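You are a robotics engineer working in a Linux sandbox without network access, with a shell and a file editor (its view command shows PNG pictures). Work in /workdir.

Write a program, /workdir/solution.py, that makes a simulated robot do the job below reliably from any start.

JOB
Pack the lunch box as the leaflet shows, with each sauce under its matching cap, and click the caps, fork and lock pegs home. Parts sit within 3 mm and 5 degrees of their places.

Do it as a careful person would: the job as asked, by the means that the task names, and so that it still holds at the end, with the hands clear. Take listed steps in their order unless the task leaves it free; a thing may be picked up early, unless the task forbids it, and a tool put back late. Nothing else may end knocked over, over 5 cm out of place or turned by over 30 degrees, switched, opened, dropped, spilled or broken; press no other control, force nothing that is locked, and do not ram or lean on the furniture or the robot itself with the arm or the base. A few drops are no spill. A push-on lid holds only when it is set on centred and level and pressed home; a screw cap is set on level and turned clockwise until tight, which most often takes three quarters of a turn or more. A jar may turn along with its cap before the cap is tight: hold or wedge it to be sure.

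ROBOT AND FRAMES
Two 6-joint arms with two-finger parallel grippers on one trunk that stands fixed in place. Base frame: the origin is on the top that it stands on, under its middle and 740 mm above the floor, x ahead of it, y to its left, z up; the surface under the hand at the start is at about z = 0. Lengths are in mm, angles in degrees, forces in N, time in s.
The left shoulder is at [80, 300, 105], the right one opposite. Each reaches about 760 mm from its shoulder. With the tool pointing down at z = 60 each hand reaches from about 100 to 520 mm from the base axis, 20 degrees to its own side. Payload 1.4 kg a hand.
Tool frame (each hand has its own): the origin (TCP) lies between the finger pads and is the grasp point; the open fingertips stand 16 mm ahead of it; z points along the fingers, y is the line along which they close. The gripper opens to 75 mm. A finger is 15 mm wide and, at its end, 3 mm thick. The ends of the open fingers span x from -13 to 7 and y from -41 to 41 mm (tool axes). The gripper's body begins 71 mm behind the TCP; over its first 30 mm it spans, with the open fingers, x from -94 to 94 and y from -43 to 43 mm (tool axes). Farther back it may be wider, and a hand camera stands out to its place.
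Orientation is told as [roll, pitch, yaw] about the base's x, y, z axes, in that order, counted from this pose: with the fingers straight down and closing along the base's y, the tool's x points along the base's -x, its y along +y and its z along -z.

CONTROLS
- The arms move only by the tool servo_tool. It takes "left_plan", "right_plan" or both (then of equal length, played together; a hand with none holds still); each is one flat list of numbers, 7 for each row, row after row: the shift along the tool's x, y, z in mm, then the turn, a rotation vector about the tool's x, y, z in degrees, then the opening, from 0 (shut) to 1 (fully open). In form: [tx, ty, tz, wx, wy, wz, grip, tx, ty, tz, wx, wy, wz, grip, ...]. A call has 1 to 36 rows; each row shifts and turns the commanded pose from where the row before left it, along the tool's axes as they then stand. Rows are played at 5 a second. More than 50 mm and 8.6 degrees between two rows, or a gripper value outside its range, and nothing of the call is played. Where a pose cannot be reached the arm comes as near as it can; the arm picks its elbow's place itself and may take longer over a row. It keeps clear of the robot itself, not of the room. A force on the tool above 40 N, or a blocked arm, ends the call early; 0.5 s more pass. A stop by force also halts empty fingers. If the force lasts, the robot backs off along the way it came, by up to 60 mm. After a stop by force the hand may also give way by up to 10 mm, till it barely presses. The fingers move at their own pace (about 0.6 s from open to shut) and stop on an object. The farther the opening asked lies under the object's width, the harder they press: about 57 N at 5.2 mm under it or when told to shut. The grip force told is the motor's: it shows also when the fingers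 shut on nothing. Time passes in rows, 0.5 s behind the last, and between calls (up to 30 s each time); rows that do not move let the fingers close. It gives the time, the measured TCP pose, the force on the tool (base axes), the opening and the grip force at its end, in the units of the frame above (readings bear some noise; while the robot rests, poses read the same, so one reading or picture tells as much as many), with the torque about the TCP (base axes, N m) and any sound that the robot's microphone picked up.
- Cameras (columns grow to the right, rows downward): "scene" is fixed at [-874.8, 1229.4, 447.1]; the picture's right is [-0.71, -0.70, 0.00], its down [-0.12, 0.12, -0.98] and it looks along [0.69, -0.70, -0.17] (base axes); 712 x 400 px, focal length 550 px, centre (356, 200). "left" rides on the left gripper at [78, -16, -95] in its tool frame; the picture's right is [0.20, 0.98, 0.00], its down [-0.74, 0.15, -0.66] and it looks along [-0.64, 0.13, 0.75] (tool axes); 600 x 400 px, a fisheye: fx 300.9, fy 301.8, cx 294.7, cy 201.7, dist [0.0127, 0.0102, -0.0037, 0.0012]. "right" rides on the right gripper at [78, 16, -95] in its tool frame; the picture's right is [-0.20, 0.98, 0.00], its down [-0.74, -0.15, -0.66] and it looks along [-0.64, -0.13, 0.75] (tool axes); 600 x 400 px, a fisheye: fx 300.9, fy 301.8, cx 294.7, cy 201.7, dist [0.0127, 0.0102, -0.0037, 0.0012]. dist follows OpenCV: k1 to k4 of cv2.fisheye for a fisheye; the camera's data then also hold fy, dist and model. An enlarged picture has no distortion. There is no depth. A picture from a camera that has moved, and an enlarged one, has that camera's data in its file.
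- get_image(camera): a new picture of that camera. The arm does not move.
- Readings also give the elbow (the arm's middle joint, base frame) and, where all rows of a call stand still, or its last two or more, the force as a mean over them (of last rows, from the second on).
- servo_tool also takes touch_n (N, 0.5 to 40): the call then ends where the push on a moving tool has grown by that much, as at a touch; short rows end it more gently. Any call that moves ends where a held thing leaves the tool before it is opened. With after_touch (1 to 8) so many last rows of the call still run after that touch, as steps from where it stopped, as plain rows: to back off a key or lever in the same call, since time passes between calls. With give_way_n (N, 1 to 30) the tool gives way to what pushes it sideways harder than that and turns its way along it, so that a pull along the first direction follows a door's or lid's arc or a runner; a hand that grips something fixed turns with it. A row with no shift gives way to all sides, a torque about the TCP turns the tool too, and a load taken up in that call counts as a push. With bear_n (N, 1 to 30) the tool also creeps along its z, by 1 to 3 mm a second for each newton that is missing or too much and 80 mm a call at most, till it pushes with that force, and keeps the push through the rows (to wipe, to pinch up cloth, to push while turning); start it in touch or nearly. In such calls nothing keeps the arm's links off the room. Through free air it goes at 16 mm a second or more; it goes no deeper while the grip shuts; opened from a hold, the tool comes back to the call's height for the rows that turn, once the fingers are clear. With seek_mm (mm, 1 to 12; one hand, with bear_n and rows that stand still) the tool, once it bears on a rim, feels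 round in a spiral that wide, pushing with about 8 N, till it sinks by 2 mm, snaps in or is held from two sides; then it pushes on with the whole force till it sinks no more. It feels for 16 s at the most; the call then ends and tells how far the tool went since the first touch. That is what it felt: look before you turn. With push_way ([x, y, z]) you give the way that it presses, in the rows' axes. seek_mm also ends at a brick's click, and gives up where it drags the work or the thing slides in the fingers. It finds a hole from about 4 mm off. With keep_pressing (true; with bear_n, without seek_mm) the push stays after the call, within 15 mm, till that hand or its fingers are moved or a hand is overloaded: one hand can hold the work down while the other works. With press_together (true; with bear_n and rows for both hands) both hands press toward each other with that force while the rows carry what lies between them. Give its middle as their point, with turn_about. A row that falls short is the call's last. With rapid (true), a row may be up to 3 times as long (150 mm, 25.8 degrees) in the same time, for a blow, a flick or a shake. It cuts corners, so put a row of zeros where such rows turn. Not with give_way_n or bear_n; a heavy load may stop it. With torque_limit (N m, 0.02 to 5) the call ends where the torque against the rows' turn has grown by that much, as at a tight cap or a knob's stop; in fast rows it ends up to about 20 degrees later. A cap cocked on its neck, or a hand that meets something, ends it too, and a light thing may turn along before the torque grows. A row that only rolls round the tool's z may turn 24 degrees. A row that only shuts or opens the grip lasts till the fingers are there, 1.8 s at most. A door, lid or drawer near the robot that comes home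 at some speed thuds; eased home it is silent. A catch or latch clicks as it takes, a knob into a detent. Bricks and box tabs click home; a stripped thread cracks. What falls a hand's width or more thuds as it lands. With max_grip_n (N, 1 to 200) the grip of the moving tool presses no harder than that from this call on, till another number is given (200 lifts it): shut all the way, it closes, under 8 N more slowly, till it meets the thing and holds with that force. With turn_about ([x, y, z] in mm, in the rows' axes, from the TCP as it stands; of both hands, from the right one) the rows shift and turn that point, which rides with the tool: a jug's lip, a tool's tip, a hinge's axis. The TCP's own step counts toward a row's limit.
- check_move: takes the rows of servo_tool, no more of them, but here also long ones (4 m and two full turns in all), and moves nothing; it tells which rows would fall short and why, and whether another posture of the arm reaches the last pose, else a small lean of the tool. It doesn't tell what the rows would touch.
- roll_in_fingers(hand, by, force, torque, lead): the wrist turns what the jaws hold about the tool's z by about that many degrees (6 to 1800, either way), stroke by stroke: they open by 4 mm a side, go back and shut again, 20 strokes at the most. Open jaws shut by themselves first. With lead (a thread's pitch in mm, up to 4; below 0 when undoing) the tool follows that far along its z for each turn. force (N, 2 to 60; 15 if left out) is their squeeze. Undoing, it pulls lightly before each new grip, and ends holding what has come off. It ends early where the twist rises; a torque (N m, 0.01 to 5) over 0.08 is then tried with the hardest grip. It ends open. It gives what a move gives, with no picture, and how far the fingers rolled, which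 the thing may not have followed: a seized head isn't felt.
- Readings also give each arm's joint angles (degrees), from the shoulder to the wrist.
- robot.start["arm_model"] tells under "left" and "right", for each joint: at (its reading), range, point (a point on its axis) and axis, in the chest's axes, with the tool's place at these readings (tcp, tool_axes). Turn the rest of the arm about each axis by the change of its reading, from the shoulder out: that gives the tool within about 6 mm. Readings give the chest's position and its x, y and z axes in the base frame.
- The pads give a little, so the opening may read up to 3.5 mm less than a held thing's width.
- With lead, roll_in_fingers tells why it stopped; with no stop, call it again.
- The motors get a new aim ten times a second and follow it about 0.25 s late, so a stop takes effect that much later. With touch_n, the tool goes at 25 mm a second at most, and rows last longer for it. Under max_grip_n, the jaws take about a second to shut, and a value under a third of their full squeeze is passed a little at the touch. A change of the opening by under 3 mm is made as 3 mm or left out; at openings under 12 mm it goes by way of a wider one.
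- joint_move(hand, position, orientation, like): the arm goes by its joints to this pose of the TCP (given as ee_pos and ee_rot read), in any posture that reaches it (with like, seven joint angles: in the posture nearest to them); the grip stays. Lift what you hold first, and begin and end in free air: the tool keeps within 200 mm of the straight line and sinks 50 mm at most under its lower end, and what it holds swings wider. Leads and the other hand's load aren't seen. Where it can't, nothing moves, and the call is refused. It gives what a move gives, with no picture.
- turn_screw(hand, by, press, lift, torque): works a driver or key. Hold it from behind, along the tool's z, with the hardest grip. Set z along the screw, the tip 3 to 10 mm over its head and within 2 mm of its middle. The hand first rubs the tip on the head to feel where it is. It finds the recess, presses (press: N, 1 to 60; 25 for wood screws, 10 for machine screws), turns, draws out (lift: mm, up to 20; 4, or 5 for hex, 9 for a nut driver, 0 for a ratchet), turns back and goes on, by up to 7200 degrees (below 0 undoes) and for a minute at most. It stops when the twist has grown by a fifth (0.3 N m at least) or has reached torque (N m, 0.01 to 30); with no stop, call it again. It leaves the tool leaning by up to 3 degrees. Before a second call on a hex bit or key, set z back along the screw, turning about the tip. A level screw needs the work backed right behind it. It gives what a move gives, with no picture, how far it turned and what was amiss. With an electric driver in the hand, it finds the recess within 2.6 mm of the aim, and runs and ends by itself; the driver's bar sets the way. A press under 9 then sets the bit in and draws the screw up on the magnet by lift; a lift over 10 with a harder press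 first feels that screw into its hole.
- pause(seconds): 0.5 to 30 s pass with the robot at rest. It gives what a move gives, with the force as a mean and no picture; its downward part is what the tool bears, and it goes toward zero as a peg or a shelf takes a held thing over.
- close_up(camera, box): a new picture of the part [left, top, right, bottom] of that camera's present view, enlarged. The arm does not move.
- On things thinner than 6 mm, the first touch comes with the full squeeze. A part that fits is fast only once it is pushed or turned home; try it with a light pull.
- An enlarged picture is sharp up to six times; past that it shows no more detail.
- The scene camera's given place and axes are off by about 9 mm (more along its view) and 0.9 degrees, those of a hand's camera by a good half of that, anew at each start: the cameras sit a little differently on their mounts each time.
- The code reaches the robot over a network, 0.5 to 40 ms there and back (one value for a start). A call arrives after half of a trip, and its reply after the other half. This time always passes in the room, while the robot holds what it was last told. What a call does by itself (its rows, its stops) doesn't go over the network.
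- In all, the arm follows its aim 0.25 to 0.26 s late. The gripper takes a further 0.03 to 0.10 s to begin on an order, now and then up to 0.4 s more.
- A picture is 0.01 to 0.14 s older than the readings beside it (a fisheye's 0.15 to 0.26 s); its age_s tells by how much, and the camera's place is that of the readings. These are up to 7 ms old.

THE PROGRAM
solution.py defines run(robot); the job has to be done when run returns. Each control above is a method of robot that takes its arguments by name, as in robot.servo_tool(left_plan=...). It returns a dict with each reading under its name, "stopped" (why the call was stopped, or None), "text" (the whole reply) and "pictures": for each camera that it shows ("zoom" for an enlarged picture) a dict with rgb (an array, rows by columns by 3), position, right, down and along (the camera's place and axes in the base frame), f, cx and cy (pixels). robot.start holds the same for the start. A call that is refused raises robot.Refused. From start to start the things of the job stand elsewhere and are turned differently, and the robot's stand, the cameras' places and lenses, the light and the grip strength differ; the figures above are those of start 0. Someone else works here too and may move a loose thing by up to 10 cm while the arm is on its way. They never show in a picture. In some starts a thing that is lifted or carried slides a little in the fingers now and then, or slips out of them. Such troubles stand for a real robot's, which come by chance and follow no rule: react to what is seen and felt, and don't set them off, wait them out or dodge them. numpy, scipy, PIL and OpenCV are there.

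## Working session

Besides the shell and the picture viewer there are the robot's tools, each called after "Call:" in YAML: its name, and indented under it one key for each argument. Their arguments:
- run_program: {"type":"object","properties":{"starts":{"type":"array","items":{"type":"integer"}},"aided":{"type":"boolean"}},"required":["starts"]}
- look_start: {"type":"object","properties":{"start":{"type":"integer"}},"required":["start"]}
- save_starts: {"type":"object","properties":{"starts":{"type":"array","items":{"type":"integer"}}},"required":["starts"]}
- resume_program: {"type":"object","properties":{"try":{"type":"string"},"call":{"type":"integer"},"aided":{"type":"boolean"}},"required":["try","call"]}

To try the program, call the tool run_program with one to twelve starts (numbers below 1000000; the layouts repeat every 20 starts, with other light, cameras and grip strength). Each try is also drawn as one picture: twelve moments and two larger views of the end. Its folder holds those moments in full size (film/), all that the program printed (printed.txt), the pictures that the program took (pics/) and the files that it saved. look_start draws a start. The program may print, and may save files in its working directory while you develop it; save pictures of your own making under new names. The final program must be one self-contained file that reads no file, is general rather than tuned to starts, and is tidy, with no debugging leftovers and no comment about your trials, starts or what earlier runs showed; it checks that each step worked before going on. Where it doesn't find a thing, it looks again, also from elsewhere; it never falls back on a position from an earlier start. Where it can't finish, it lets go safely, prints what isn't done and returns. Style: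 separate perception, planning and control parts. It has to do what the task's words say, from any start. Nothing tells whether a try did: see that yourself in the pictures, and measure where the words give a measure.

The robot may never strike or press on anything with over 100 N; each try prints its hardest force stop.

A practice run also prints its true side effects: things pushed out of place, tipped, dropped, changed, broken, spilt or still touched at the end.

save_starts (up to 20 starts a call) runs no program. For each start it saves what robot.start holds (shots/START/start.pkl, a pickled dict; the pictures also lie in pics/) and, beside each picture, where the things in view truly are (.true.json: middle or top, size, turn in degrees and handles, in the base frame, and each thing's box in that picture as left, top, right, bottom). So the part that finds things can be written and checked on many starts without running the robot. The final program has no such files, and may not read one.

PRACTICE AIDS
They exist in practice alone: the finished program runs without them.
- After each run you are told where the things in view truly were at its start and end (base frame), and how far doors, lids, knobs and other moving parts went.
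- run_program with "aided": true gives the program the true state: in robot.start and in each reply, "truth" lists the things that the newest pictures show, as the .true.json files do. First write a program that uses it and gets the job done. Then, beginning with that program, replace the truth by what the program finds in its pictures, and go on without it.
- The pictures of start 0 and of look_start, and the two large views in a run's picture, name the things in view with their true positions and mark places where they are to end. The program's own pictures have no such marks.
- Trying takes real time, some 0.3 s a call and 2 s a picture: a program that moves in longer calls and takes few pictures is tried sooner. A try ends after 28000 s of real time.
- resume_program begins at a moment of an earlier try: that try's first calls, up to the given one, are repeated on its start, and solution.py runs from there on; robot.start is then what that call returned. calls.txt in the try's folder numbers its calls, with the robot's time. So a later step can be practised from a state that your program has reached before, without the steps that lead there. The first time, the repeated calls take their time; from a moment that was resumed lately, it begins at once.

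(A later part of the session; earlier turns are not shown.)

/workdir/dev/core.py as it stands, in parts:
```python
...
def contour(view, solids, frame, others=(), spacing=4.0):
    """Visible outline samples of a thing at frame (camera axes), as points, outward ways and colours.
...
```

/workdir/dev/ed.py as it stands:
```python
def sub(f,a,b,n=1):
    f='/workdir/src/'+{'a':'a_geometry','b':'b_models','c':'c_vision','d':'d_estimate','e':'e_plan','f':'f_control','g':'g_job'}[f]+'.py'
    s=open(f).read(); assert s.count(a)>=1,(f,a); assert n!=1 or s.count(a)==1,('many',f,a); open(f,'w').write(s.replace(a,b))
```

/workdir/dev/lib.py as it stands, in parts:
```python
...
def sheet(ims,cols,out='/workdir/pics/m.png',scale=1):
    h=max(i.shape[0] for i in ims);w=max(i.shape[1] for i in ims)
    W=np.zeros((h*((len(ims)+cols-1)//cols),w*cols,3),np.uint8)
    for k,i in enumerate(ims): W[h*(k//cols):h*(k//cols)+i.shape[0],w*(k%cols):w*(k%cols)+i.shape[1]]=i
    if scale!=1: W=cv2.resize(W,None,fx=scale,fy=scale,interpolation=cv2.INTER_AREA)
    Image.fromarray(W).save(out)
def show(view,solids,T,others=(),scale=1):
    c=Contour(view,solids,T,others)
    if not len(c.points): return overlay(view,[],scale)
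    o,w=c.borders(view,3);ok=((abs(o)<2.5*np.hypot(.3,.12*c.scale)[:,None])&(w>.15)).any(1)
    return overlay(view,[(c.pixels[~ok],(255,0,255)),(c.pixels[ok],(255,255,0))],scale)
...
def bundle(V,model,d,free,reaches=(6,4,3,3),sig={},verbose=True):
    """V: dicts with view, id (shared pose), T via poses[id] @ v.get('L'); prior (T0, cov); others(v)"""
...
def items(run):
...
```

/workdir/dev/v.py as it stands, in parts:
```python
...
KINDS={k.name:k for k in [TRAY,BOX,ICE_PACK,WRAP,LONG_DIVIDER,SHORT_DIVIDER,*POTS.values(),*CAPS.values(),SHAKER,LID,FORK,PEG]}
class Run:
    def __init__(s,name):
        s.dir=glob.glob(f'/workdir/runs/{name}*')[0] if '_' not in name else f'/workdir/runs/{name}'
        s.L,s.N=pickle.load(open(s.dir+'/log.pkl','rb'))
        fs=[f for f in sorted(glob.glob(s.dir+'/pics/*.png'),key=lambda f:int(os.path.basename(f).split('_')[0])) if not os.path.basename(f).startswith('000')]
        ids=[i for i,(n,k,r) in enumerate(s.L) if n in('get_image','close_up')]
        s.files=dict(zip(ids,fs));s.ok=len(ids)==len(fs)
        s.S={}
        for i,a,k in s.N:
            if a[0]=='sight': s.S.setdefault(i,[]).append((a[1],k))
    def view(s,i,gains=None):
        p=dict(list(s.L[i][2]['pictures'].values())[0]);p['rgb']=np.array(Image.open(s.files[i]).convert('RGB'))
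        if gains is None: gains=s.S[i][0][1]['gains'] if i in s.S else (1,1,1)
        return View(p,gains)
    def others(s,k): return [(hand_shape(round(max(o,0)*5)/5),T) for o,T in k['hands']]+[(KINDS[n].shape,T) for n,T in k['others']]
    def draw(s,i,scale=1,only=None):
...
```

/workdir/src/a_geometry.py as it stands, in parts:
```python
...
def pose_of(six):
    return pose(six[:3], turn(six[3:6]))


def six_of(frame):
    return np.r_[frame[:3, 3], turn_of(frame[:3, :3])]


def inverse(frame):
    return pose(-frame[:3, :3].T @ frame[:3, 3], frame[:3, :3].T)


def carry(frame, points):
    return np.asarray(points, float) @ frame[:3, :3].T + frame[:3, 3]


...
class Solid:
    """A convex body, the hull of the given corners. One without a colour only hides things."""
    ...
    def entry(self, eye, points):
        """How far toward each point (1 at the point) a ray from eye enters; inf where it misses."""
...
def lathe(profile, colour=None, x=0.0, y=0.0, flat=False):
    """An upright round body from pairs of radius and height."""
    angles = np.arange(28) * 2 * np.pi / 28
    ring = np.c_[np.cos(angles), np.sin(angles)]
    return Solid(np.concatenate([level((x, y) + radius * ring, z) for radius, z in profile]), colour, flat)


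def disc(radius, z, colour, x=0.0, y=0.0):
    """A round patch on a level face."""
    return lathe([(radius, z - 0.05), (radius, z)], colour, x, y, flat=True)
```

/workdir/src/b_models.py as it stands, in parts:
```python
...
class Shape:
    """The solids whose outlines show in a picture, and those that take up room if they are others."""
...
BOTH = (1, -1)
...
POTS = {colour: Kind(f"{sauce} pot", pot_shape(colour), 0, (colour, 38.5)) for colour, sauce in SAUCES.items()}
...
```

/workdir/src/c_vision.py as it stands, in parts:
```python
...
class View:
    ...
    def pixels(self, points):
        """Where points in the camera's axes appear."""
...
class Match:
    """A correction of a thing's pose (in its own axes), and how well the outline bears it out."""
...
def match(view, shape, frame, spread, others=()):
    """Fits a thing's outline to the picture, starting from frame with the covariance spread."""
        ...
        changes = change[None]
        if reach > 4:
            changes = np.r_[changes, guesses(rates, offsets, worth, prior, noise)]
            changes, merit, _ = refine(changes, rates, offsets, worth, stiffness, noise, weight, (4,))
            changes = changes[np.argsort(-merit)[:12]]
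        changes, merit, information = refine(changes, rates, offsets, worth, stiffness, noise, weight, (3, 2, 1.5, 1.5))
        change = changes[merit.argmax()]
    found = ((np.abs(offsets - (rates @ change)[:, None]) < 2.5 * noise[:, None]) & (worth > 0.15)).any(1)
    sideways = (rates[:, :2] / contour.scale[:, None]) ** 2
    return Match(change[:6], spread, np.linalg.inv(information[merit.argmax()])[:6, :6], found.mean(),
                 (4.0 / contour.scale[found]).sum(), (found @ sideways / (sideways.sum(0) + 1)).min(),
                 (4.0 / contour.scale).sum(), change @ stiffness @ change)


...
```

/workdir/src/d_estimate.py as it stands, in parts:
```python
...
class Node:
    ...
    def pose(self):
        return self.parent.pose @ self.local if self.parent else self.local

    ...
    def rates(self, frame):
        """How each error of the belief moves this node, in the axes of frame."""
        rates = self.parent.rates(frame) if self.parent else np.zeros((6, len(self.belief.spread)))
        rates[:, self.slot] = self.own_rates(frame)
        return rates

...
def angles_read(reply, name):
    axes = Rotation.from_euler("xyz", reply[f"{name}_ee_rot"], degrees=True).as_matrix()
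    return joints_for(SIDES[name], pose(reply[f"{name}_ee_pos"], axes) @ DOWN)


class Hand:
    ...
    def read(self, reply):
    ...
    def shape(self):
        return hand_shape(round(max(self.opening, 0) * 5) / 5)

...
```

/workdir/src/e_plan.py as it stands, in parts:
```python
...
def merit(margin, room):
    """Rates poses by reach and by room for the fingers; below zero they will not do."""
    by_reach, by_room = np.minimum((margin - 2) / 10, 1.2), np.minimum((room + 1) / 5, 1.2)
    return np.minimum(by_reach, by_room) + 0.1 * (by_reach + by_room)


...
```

```bash
cd /workdir/dev && python3 - <<'EOF'
s=open('v.py').read()
s=s.replace("s.files=dict(zip(ids,fs))","s.files=dict(zip(ids,fs[len(fs)-len(ids):]))")
open('v.py','w').write(s)
EOF
cat > k10.py <<'EOF'
from v import *
for name,lo,hi in (('016',10,42),('014',66,92)):
    R=Run(name);last=None
    for i,a,k in R.N:
        if a[0]=='send':
            q=angles_read(R.L[i][2],a[1])
            if last is not None and lo<=i<=hi: print(i,'dq',(q-last[0]).round(2),'lead',(k['aim']-q).round(2),'daim',(k['aim']-last[1]).round(2),len(R.L[i][1]['left_plan'])//7)
            last=(q,k['aim'])
EOF
OMP_NUM_THREADS=1 python3 k10.py
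```

```text
11 dq [ 77.65  45.26 -54.09   3.45 -20.01 -68.39] lead [ 0.16  0.03  0.39 -0.47 -0.11 -0.37] daim [ 78.01  45.73 -53.59   3.22 -20.17 -68.49] 22
13 dq [-0.02 -3.46  5.61 -4.94 -0.42 -0.2 ] lead [-0.2  -0.98  0.77 -0.81 -0.43 -0.25] daim [-0.38 -4.47  5.99 -5.28 -0.74 -0.09] 9
14 dq [-0.18 -0.23 -0.15  0.03 -0.21  0.17] lead [-0.36 -0.75 -0.24 -0.4  -0.43  0.04] daim [-0.33  0.   -1.16  0.43 -0.21  0.46] 2
15 dq [-0.34  0.24  1.55 -1.72 -0.42 -0.04] lead [-0.12  0.3   0.65 -0.66 -0.07  0.09] daim [-0.1   1.29  2.44 -1.98 -0.06  0.  ] 3
16 dq [ 0.37  0.1   1.73 -1.73  0.54  0.14] lead [ 0.28  0.29  0.62 -0.67  0.17 -0.05] daim [ 0.77  0.08  1.71 -1.74  0.78  0.  ] 3
17 dq [ 0.32  0.2   2.02 -1.96 -0.36 -0.11] lead [ 0.07  0.2   0.26 -0.5  -0.14 -0.25] daim [ 0.11  0.12  1.66 -1.8  -0.67 -0.31] 3
18 dq [-0.22  0.27  0.55 -1.26  0.5   0.13] lead [-0.26  0.04  1.07 -0.92 -0.01 -0.14] daim [-0.56  0.11  1.36 -1.68  0.63  0.24] 3
19 dq [-0.28  0.04  2.53 -2.36 -0.49 -0.1 ] lead [-0.18 -0.    0.59 -0.61 -0.26 -0.04] daim [-0.19  0.    2.05 -2.05 -0.74  0.  ] 6
20 dq [ 0.32  0.11  0.95 -1.42  0.08  0.08] lead [ 0.13  0.24  0.95 -0.83  0.29  0.17] daim [ 0.63  0.35  1.31 -1.64  0.63  0.29] 3
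21 dq [ 0.18  0.4   1.76 -1.81  0.22  0.11] lead [ 0.1   0.29  0.82 -0.9   0.18  0.06] daim [ 0.15  0.45  1.63 -1.88  0.1   0.  ] 6
22 dq [-0.01 -0.02  0.02 -0.   -0.   -0.01] lead [ 0.11  0.31  0.8  -0.89  0.18  0.07] daim [0. 0. 0. 0. 0. 0.] 2
24 dq [-0.27 -0.05  0.46 -0.43  0.04 -0.15] lead [-0.13 -1.06  0.8  -0.81  0.15 -0.15] daim [-0.5  -1.42  0.46 -0.35  0.   -0.37] 2
25 dq [-0.02 -0.19  0.14 -0.04  0.21  0.09] lead [-0.36 -1.02  0.66 -0.59 -0.06  0.01] daim [-0.25 -0.15  0.    0.18  0.    0.25] 2
26 dq [-0.12 -0.24 -0.05  0.04 -0.44  0.02] lead [-0.29 -0.77 -0.32 -0.29 -0.31 -0.  ] daim [-0.05  0.01 -1.02  0.34 -0.69  0.  ] 2
27 dq [-0.09  0.12 -0.17  0.04  0.26  0.1 ] lead [-0.2   0.36 -0.26 -0.21  0.1  -0.11] daim [ 0.    1.25 -0.11  0.13  0.67  0.  ] 2
28 dq [ 0.28  0.08 -0.24  0.06 -0.03 -0.47] lead [ 0.06  0.35 -0.02 -0.27 -0.14 -0.16] daim [ 0.54  0.07  0.   -0.   -0.28 -0.53] 2
29 dq [0. 0. 0. 0. 0. 0.] lead [ 0.06  0.35 -0.02 -0.27 -0.14 -0.16] daim [0. 0. 0. 0. 0. 0.] 2
31 dq [ 0.06 -0.01  0.88 -0.41 -0.01  0.73] lead [ 0.18 -0.4   0.33 -0.46 -0.13 -0.02] daim [ 0.18 -0.77  1.23 -0.6   0.    0.88] 2
32 dq [-0.04 -0.17 -0.83  0.59 -0.11 -0.81] lead [ 0.21 -0.76 -0.08 -0.44 -0.03 -0.06] daim [-0.   -0.53 -1.23  0.61  0.   -0.85] 2
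33 dq [ 0.09  0.08  0.37 -0.56  0.3   0.56] lead [ 0.12 -0.35  0.69 -0.62 -0.03  0.3 ] daim [ 0.    0.48  1.14 -0.74  0.29  0.92] 2
34 dq [-0.01 -0.07  0.28  0.21 -0.48 -0.06] lead [ 0.13 -0.28  0.41 -0.17 -0.23 -0.05] daim [ 0.    0.    0.    0.65 -0.68 -0.41] 2
35 dq [-0.03  0.02 -0.27  0.09  0.13 -0.01] lead [ 0.16  0.17 -0.44 -0.27  0.37 -0.04] daim [ 0.    0.46 -1.12 -0.    0.73  0.  ] 2
36 dq [ 0.01  0.01 -0.04  0.03  0.    0.01] lead [ 0.15  0.15 -0.39 -0.29  0.37 -0.05] daim [0. 0. 0. 0. 0. 0.] 2
38 dq [-0.01  0.01 -0.   -0.04  0.09 -0.01] lead [ 0.17  0.15 -0.39 -0.74  0.4   0.21] daim [ 0.    0.    0.   -0.49  0.12  0.25] 2
39 dq [ 0.1   0.25  1.26 -1.86  0.34  0.43] lead [ 0.06  0.52  0.62 -0.79  0.12  0.03] daim [ 0.    0.62  2.27 -1.91  0.06  0.24] 3
40 dq [ 0.11  0.28  0.96 -1.08 -0.12 -0.2 ] lead [-0.04  0.75  1.05 -1.43 -0.46 -0.57] daim [ 0.    0.51  1.4  -1.72 -0.71 -0.8 ] 4
41 dq [-0.03 -0.   -0.02  0.03 -0.01 -0.03] lead [-0.01  0.49  0.59 -0.82 -0.33 -0.44] daim [ 0.   -0.27 -0.48  0.63  0.12  0.1 ] 2
42 dq [ 0.01 -0.01  0.13 -0.24  0.02 -0.07] lead [-0.02  0.5   0.46 -0.58 -0.35 -0.37] daim [0. 0. 0. 0. 0. 0.] 2
67 dq [73.5  -3.45 -8.85 13.13 -7.86 71.7 ] lead [ 0.13 -0.71 -0.48  0.13 -0.27  0.56] daim [73.72 -3.   -9.12 13.43 -8.18 72.19] 3
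69 dq [-0.6  -0.01  0.63 -0.78 -0.78 -0.13] lead [-0.32 -0.75  0.38 -0.11 -0.32 -0.24] daim [-1.05 -0.05  1.48 -1.03 -0.84 -0.92] 2
70 dq [-0.06 -0.06  0.01  0.16  0.03 -0.06] lead [-0.33 -0.76 -0.15  0.45 -0.34 -0.32] daim [-0.07 -0.07 -0.52  0.72  0.01 -0.14] 2
71 dq [-0.1   0.09  1.45 -1.7  -0.15 -0.01] lead [-0.21  0.22  0.62 -0.27 -0.25 -0.38] daim [ 0.01  1.07  2.21 -2.42 -0.06 -0.06] 3
72 dq [ 0.33  0.8   1.94 -1.99  0.03 -0.27] lead [-0.05 -0.09  0.5  -0.27  0.04 -0.14] daim [ 0.49  0.49  1.83 -2.    0.31 -0.04] 6
73 dq [ 0.15 -0.44  1.73 -2.13  0.16  0.46] lead [ 0.04 -0.8   0.31 -0.06  0.09  0.17] daim [ 0.24 -1.15  1.54 -1.91  0.21  0.77] 3
74 dq [-0.06  0.61  1.58 -1.81 -0.31 -0.58] lead [0.11 0.21 0.08 0.03 0.   0.03] daim [ 0.    1.62  1.35 -1.72 -0.4  -0.73] 3
75 dq [ 0.23  0.37  0.93 -1.64  0.53  0.55] lead [-0.13  0.25  0.38 -0.08  0.05  0.37] daim [ 0.    0.41  1.23 -1.75  0.58  0.9 ] 3
76 dq [-0.26  0.47  1.32 -1.61 -0.26  0.03] lead [-0.45  0.27  0.56 -0.34 -0.47 -0.09] daim [-0.59  0.49  1.51 -1.88 -0.77 -0.43] 4
77 dq [-0.29  0.56  1.64 -2.28 -0.34 -0.2 ] lead [-0.29  0.27  0.39 -0.1  -0.18 -0.19] daim [-0.12  0.55  1.47 -2.03 -0.05 -0.3 ] 4
78 dq [-0.01 -0.01  0.04 -0.03  0.   -0.01] lead [-0.28  0.28  0.35 -0.07 -0.18 -0.18] daim [0. 0. 0. 0. 0. 0.] 2
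80 dq [ 0.01  0.09 -0.1   0.11  0.03  0.01] lead [-0.3   0.19  0.45 -0.18 -0.21 -0.2 ] daim [0. 0. 0. 0. 0. 0.] 2
82 dq [-0.02 -0.06  0.05  0.23 -0.04 -0.02] lead [-0.46 -0.2  -0.03  0.35 -0.48 -0.64] daim [-0.18 -0.44 -0.42  0.75 -0.31 -0.47] 2
83 dq [-0.11  0.03 -0.67  0.25 -0.24 -0.52] lead [-0.43 -0.23 -0.02  0.1  -0.4  -0.42] daim [-0.08  0.   -0.66  0.   -0.16 -0.3 ] 2
84 dq [-0.13 -0.06  1.11 -0.77 -0.22 -0.04] lead [-0.3  -0.17  0.15  0.18 -0.18  0.  ] daim [ 0.    0.    1.28 -0.68  0.    0.38] 2
85 dq [ 0.33  0.05 -0.75  0.81  0.56  0.15] lead [-0.12 -0.22 -0.4   0.22 -0.04  0.23] daim [ 0.52  0.   -1.29  0.85  0.71  0.38] 2
86 dq [ 0.03 -0.04  0.08 -0.23 -0.38  0.02] lead [-0.15 -0.18  0.55 -0.27 -0.43  0.21] daim [ 0.    0.    1.03 -0.72 -0.77  0.  ] 2
87 dq [-0.01  0.08 -0.07  0.08  0.03 -0.01] lead [-0.14 -0.26  0.62 -0.35 -0.46  0.22] daim [0. 0. 0. 0. 0. 0.] 2
89 dq [-0.04  0.44  1.03 -1.32 -0.16  0.05] lead [-0.1   0.23  0.4  -0.18 -0.34  0.16] daim [ 0.    0.93  0.81 -1.15 -0.04  0.  ] 3
90 dq [-0.13  0.3   0.47 -0.87 -0.03 -0.03] lead [ 0.03  0.34  0.7  -0.57  0.08 -0.06] daim [ 0.    0.41  0.77 -1.26  0.39 -0.26] 3
91 dq [ 0.05  0.03 -0.05  0.12  0.03 -0.05] lead [-0.02  0.21  0.49 -0.32  0.05 -0.01] daim [ 0.   -0.09 -0.26  0.37  0.    0.  ] 2
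92 dq [ 0.02  0.01 -0.02  0.   -0.    0.02] lead [-0.04  0.2   0.5  -0.32  0.05 -0.03] daim [0. 0. 0. 0. 0. 0.] 2
```

```bash
cd /workdir/dev && cat > z.py <<'EOF'
"""z.py run name idx...: zoomed overlays round a thing"""
from v import *
R=Run(sys.argv[1]);name=sys.argv[2];ims=[];sc=3;h=75;cols=4
for x in sys.argv[3:]:
    if x.startswith('s='): sc=int(x[2:]);continue
    if x.startswith('h='): h=int(x[2:]);continue
    if x.startswith('c='): cols=int(x[2:]);continue
    i=int(x);n,k=[e for e in R.S[i] if name in e[0]][-1];v=R.view(i)
    c=(v.pixels(carry(k['frame']@pose_of(k['change']),(0,0,.7*KINDS[n].shape.height)))*sc).astype(int)+2*h*sc
    im=np.pad(R.draw(i,sc,name),((2*h*sc,)*2,(2*h*sc,)*2,(0,0)))[c[1]-h*sc:c[1]+h*sc,c[0]-h*sc:c[0]+h*sc].copy()
    cv2.putText(im,f"{i} {k['support']:.2f}",(5,22),0,.7,(255,0,255),2);ims.append(im)
sheet(ims,min(cols,len(ims)))
EOF
OMP_NUM_THREADS=1 python3 z.py 016 pot 2 4 12 23 37 45 48 50
```

```text
(no output)
```

View /workdir/pics/m.png

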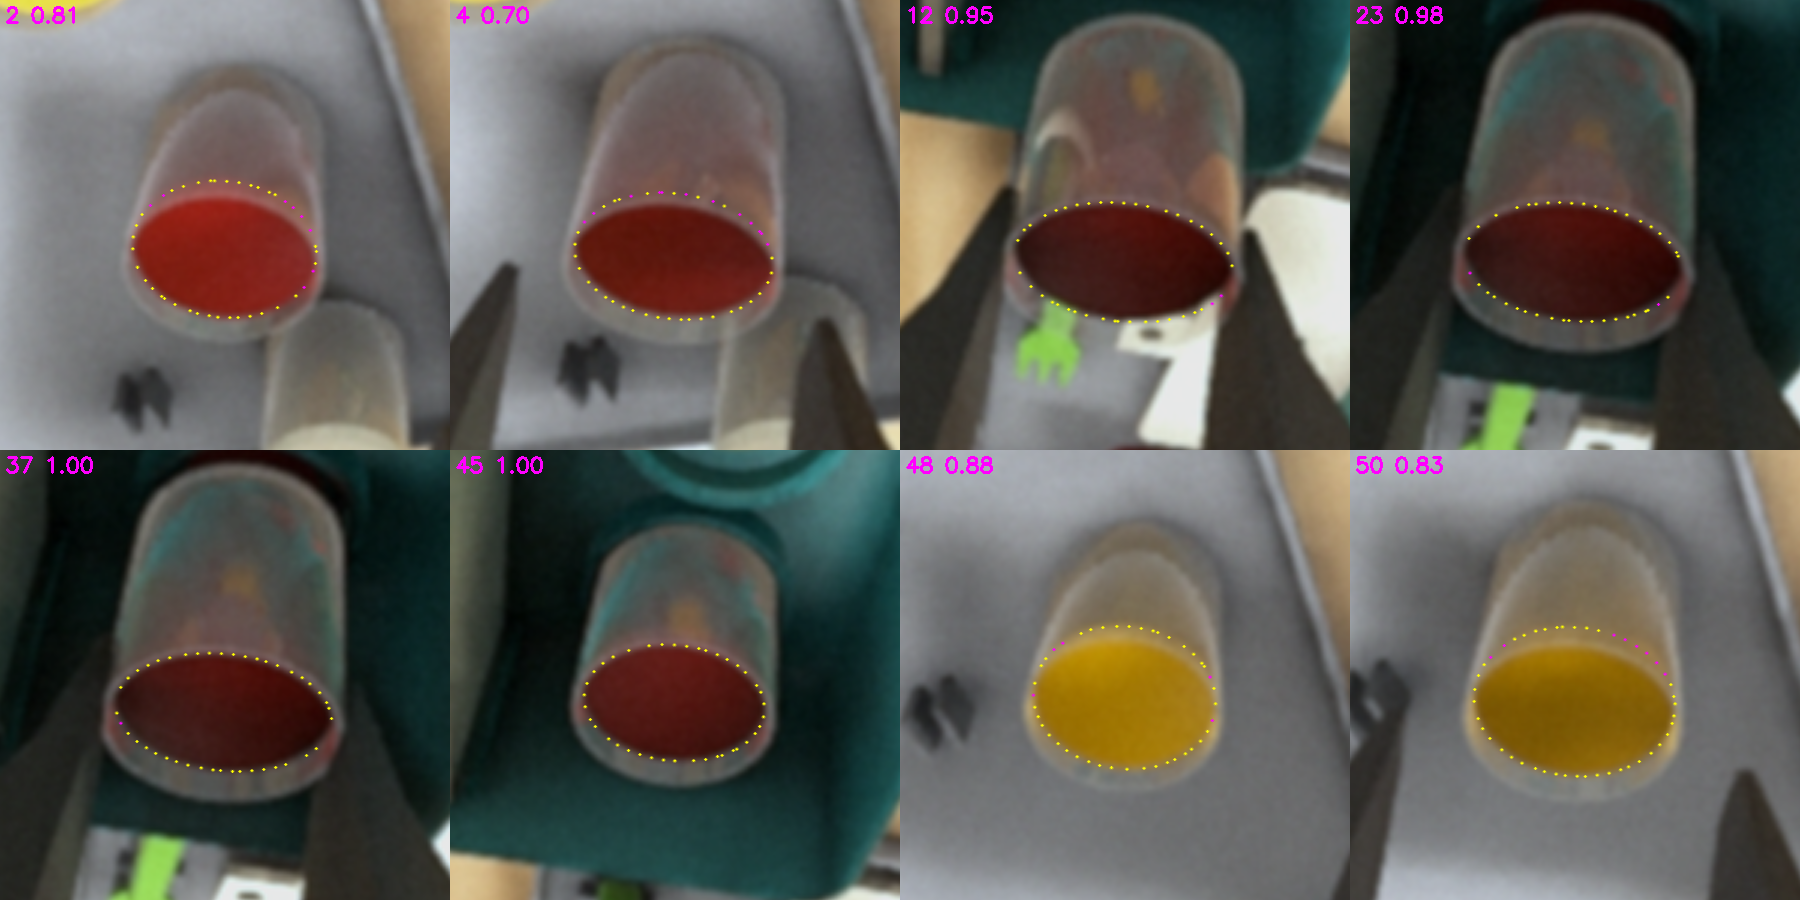

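```bash
cd /workdir/dev && python3 - <<'EOF'
from ed import sub
sub('b','''    """The solids whose outlines show in a picture, and those that take up room if they are others."""
    looks: list
    bulk: list = None
''','''    """The solids whose outlines show in a picture, and those that take up room if they are others."""
    looks: list
    bulk: list = None
    overlap: tuple = ()  # two of the looks that show only where they overlap
''')
sub('c','''        keep = np.ones(len(points), bool)
        for index''','''        keep = np.ones(len(points), bool)
        for one, other in itertools.permutations(shape.overlap):
            keep &= (owners != one) | np.isfinite(drawn[other].entry(eye, points))
        for index''') if False else None
sub('c','''        keep = np.ones(len(points), bool)
        for index''','''        keep = np.ones(len(points), bool)
        for one, other in itertools.permutations(shape.overlap, 2):
            keep &= (owners != one) | np.isfinite(drawn[other].entry(eye, points))
        for index''')
sub('c','''if colour == "metal":''','''if colour in ("metal", "clear"):''')
sub('c','Metal mirrors any colour.','Metal and clear plastic take on any colour.')
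sub('b','''    return Shape([disc(16.8, 38.5, colour)], [lathe([(18, 0), (18, 44)], "clear")])''',
'''    body = lathe([(17, 0), (18, 1), (18, 44)], "clear")
    return Shape([disc(16.8, 38.5, colour), disc(16.8, 44, colour), body], overlap=(0, 1))''')
EOF
cat > d3.py <<'EOF'
from v import *
def model(d,v):
    body=lathe([(d['rb']-d['bv'],0),(d['rb'],d['bv']),(d['r'],d['h'])],'clear')
    return Shape([disc(d['rs'],d['zs'],v['key']),disc(d['rm'],d['zm'],v['key']),body],overlap=(0,1))
V=[]
for run in ('016','014','013'):
  R=Run(run)
  for i,ss in R.S.items():
    for n,k in ss:
        if n.endswith(' pot') and k['found'] and k['support']>.6 and k['frame'][2,3]<260:
            col=[c for c in POTS if POTS[c].name==n][0];v=R.view(i);T=k['frame']@pose_of(k['change'])
            up=inverse(k['camera'])[:3,:3];T0=pose(T[:3,3],up)
            top=carry(T,(0,0,40));T0[:3,3]+=top-carry(T0,(0,0,40))
            cov=np.diag(np.square([3,3,3 if k['held'] else 1.5,.7,.7,.1]))
            m=match(v,KINDS[n].shape,T0,cov,R.others(k))
            V.append(dict(view=v,T=T0@pose_of(m.change),others=R.others(k),key=col,prior=(T0,cov),tag=(run,i)))
print(len(V))
d=dict(rb=18,bv=1,r=18,h=44,rs=16.8,zs=38.5,rm=16.8,zm=44)
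d=bundle(V,model,d,['rb','bv','r','rs','zs','rm','zm'],sig=dict(r=.3,bv=1))
ims=[]
for v in V[:20]:
    S=model(d,v);im=show(v['view'],S,v['T'],v['others'],2);c=v['view'].pixels(carry(v['T'],(0,0,25)))*2
    im=np.pad(im,((300,300),(300,300),(0,0)));c=c.astype(int)+300
    ims.append(im[c[1]-150:c[1]+150,c[0]-150:c[0]+150])
    m=match(v['view'],S,v['T'],v['prior'][1],v['others']);print(v['tag'],round(m.support,2),six_of(inverse(v['prior'][0])@v['T']))
sheet(ims,5)
EOF
OMP_NUM_THREADS=1 python3 d3.py
```

```text
20
n 1380 med 0.269 p90 1.43 rb=18.06(0.09) bv=1.79(0.25) r=17.75(0.09) rs=17.09(0.10) zs=38.51(0.14) rm=17.63(0.15) zm=43.77(0.32)
('016', 2) 0.78 [-0.13 -0.33 -0.09 -0.76  0.2  -0.  ]
('016', 4) 0.81 [-0.76 -1.27 -0.32 -0.4   0.2  -0.  ]
('016', 12) 0.94 [-0.71  0.48 -0.7  -2.26  0.38 -0.  ]
('016', 23) 0.99 [-0.19  0.26 -0.27 -0.57  0.22 -0.  ]
('016', 30) 1.0 [-0.11  0.49  0.01 -0.58  0.5  -0.  ]
('016', 37) 1.0 [-0.3   0.56 -0.02 -0.56  0.16 -0.  ]
('016', 45) 0.85 [-0.11  2.1  -0.06  0.19 -0.11 -0.  ]
('016', 48) 0.72 [ 0.21  0.11 -0.77 -0.3   0.14 -0.  ]
('016', 50) 0.79 [ 0.39  1.01 -1.19 -0.15  0.2   0.  ]
('014', 40) 0.86 [-0.49 -0.23 -0.07 -0.04 -0.07 -0.  ]
('014', 40) 0.45 [-0.44  0.03 -0.08  0.03 -0.06  0.  ]
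('014', 40) 0.69 [-0.4  -0.22  0.    0.14  0.   -0.  ]
('014', 201) 0.76 [-0.77  0.   -1.02 -0.19  0.81  0.  ]
('014', 203) 0.75 [-1.42  0.04 -0.6  -0.02  0.82 -0.  ]
('013', 42) 0.53 [-0.67 -0.32  0.11  0.16 -0.17 -0.  ]
('013', 42) 0.88 [-0.22 -0.04 -0.   -0.24 -0.15 -0.  ]
('013', 42) 0.54 [-1.7  -2.38 -0.71 -0.05 -0.19  0.  ]
('013', 44) 0.47 [-0.5  -0.24 -0.12  0.03 -0.03  0.  ]
('013', 44) 0.74 [-0.37 -0.29  0.84  0.3  -0.36 -0.  ]
('013', 50) 0.5 [-0.07 -0.17 -0.35 -0.09  0.03  0.  ]
```

View /workdir/pics/m.png

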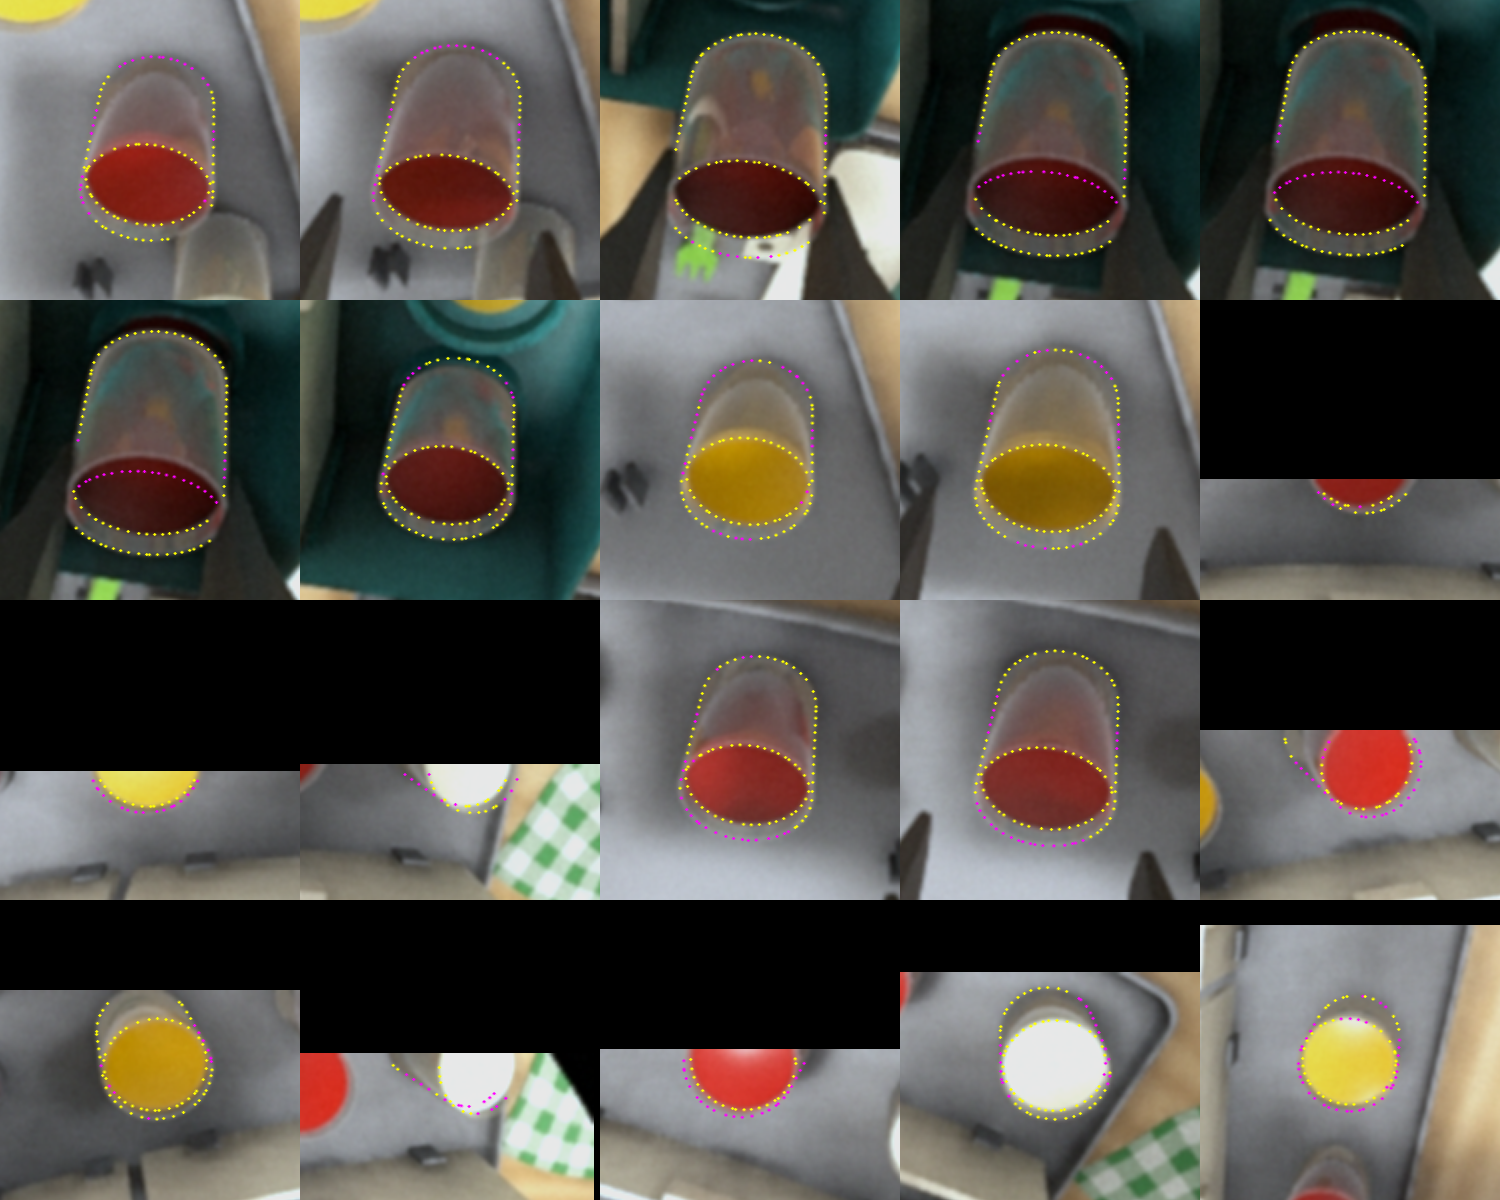

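```bash
cd /workdir/dev && python3 - <<'EOF'
from ed import sub
sub('c','''    sideways = (rates[:, :2] / contour.scale[:, None]) ** 2
    return Match(change[:6], spread, np.linalg.inv(information[merit.argmax()])[:6, :6], found.mean(),
                 (4.0 / contour.scale[found]).sum(), (found @ sideways / (sideways.sum(0) + 1)).min(),
                 (4.0 / contour.scale).sum(), change @ stiffness @ change)''','''    needed = np.where(contour.colours == "clear", 0.2, 1.0)
    sideways, lengths = needed[:, None] * (rates[:, :2] / contour.scale[:, None]) ** 2, 4 * needed / contour.scale
    return Match(change[:6], spread, np.linalg.inv(information[merit.argmax()])[:6, :6], found @ needed / needed.sum(),
                 found @ lengths, (found @ sideways / (sideways.sum(0) + 1)).min(), lengths.sum(), change @ stiffness @ change)''')
s=open('d3.py').read()
s=s.replace("1.5,.7,.7,.1]","1.5,*[4 if k['held'] else .7]*2,.1]").replace("and k['frame'][2,3]<260","and k['frame'][2,3]<260 and k['length']>55")
open('d3.py','w').write(s)
EOF
OMP_NUM_THREADS=1 python3 d3.py
```

```text
15
n 1317 med 0.186 p90 1.32 rb=18.12(0.09) bv=1.79(0.25) r=17.88(0.08) rs=17.12(0.11) zs=38.53(0.16) rm=17.42(0.14) zm=43.95(0.30)
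('016', 2) 0.88 [-0.04 -0.36 -0.16 -0.52  0.02 -0.  ]
('016', 4) 0.94 [-0.74 -1.26 -0.35 -0.08  0.04 -0.  ]
('016', 12) 0.95 [-0.72  0.04 -0.71 -3.36  0.52 -0.  ]
('016', 23) 0.98 [-0.11 -0.99  0.01 -6.12 -0.31 -0.  ]
('016', 30) 1.0 [ 0.08 -0.95  0.18 -6.47 -0.73 -0.  ]
('016', 37) 1.0 [-0.2  -0.77  0.25 -6.39 -0.36 -0.  ]
('016', 45) 0.97 [-0.2   2.54  0.27 -0.01  0.02 -0.  ]
('016', 48) 0.81 [ 0.16 -0.55 -0.32 -0.36  0.04 -0.  ]
('016', 50) 0.93 [ 0.45  1.19 -1.33  0.27  0.08 -0.  ]
('014', 201) 0.89 [-0.69 -0.02 -1.01 -0.18  0.39  0.  ]
('014', 203) 0.9 [-1.17  0.03 -0.79  0.01  0.36  0.  ]
('013', 42) 0.83 [-0.7  -0.41  0.12  0.19 -0.07  0.  ]
('013', 42) 0.9 [-0.25  0.01  0.05 -0.09 -0.42 -0.  ]
('013', 44) 0.89 [-0.38 -0.25  0.82  0.45 -0.48 -0.  ]
('013', 50) 0.77 [-0.16 -0.3  -0.1   0.05  0.1  -0.  ]
```

View /workdir/pics/m.png

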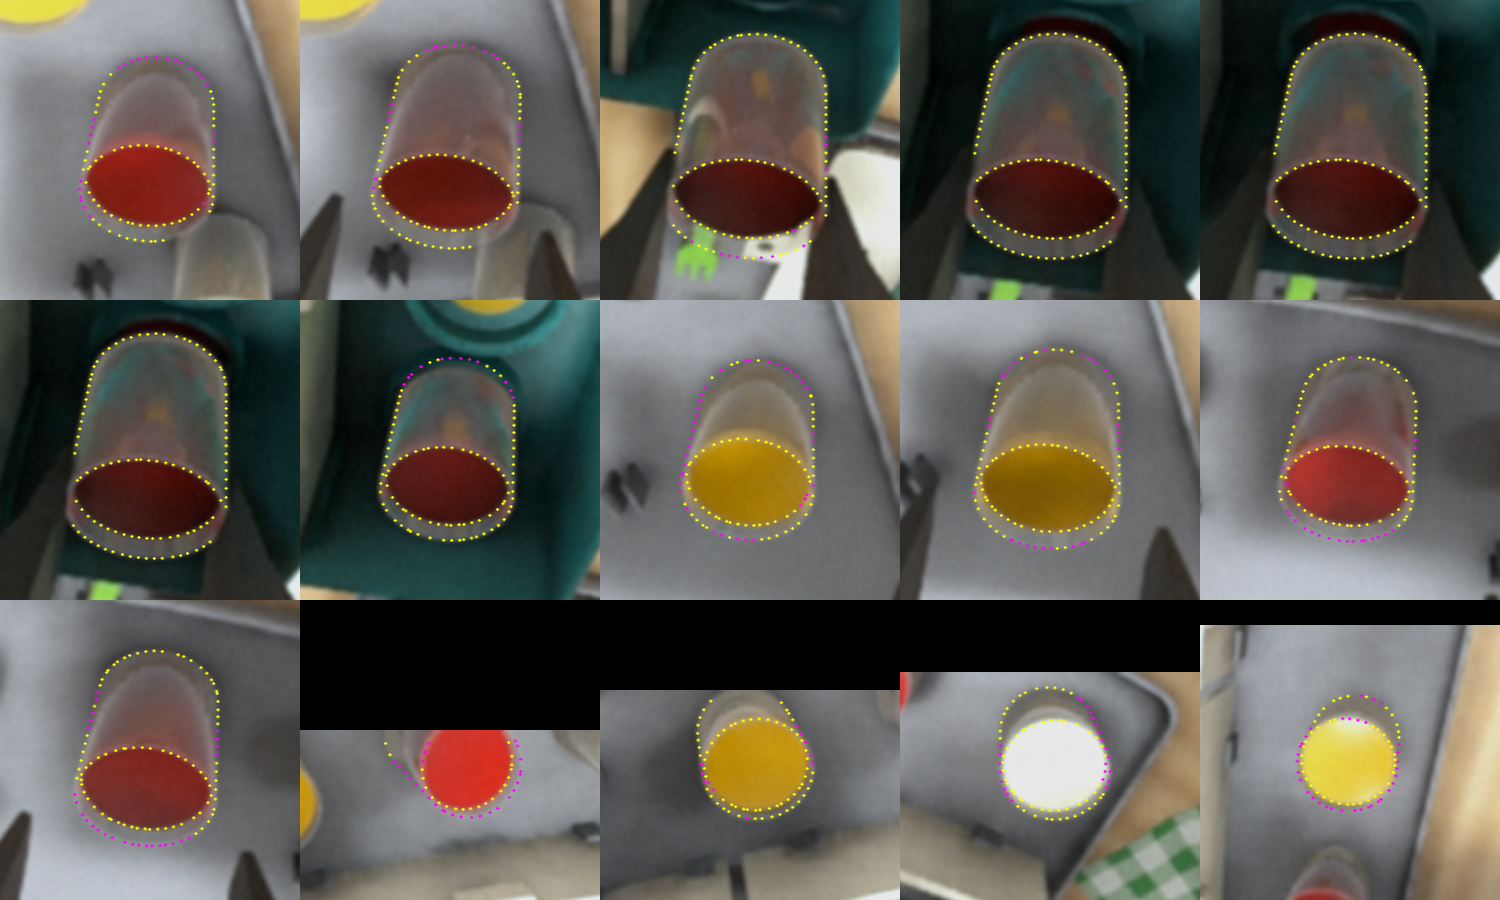

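```bash
cd /workdir/dev && python3 - <<'EOF'
from ed import sub
sub('b','''lathe([(17, 0), (18, 1), (18, 44)], "clear")
    return Shape([disc(16.8, 38.5, colour), disc(16.8, 44, colour), body]''','''lathe([(16.3, 0), (18.1, 1.8), (17.9, 44)], "clear")
    return Shape([disc(17.1, 38.5, colour), disc(17.4, 44, colour), body]''')
EOF
cat > d4.py <<'EOF'
from v import *
def model(d,v):
    def piece(colour, *profile):
        angles = np.arange(20) * np.pi / 10
        return Solid([(x, d['w'] * size * np.cos(a), 16 + d['h'] * size * np.sin(a)) for x, size in profile for a in angles], colour)
    return Shape([piece("red", (-d['a'], 1), (d['a'], 1))] + [piece("white", (d['a'] * s, 1), (d['b'] * s, 1)) for s in BOTH]
                 + [piece("green", (d['b'] * s, d['s1']), (d['c'] * s, d['s1']), (d['e'] * s, d['s2'])) for s in BOTH])
V=[];R=Run('014')
d=dict(w=15.5,h=17,a=6,b=36,c=60,e=67.7,s1=.97,s2=.78)
for i in (107,117,123):
    n,k=R.S[i][0];v=R.view(i);T0=k['frame'];cov=k['prior']
    m=match(v,model(d,0),T0,cov,R.others(k))
    V.append(dict(view=v,T=T0@pose_of(m.change),others=R.others(k),prior=(T0,cov)))
d=bundle(V,model,d,['w','h','a','b','c','e'],reaches=(10,6,4,3,3),sig=dict(a=.5,b=1,c=2,e=2))
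ims=[]
for v in V:
    S=model(d,v);ims.append(show(v['view'],S,v['T'],v['others'],2)[:640,340:840])
    m=match(v['view'],S,v['prior'][0],v['prior'][1],v['others']);print(round(m.support,2),m.change)
sheet(ims,5)
EOF
OMP_NUM_THREADS=1 python3 d4.py
```

```text
n 433 med 0.358 p90 1.24 w=15.28(0.09) h=15.33(0.74) a=5.85(0.19) b=35.92(0.30) c=61.82(0.51) e=68.28(0.46)
0.76 [ 1.52  0.13  0.91  0.1  -1.12  0.05]
0.78 [ 1.34  0.17  1.03  0.24 -0.99 -0.04]
0.77 [ 1.25  0.2   0.95  0.22 -0.79  0.02]
```

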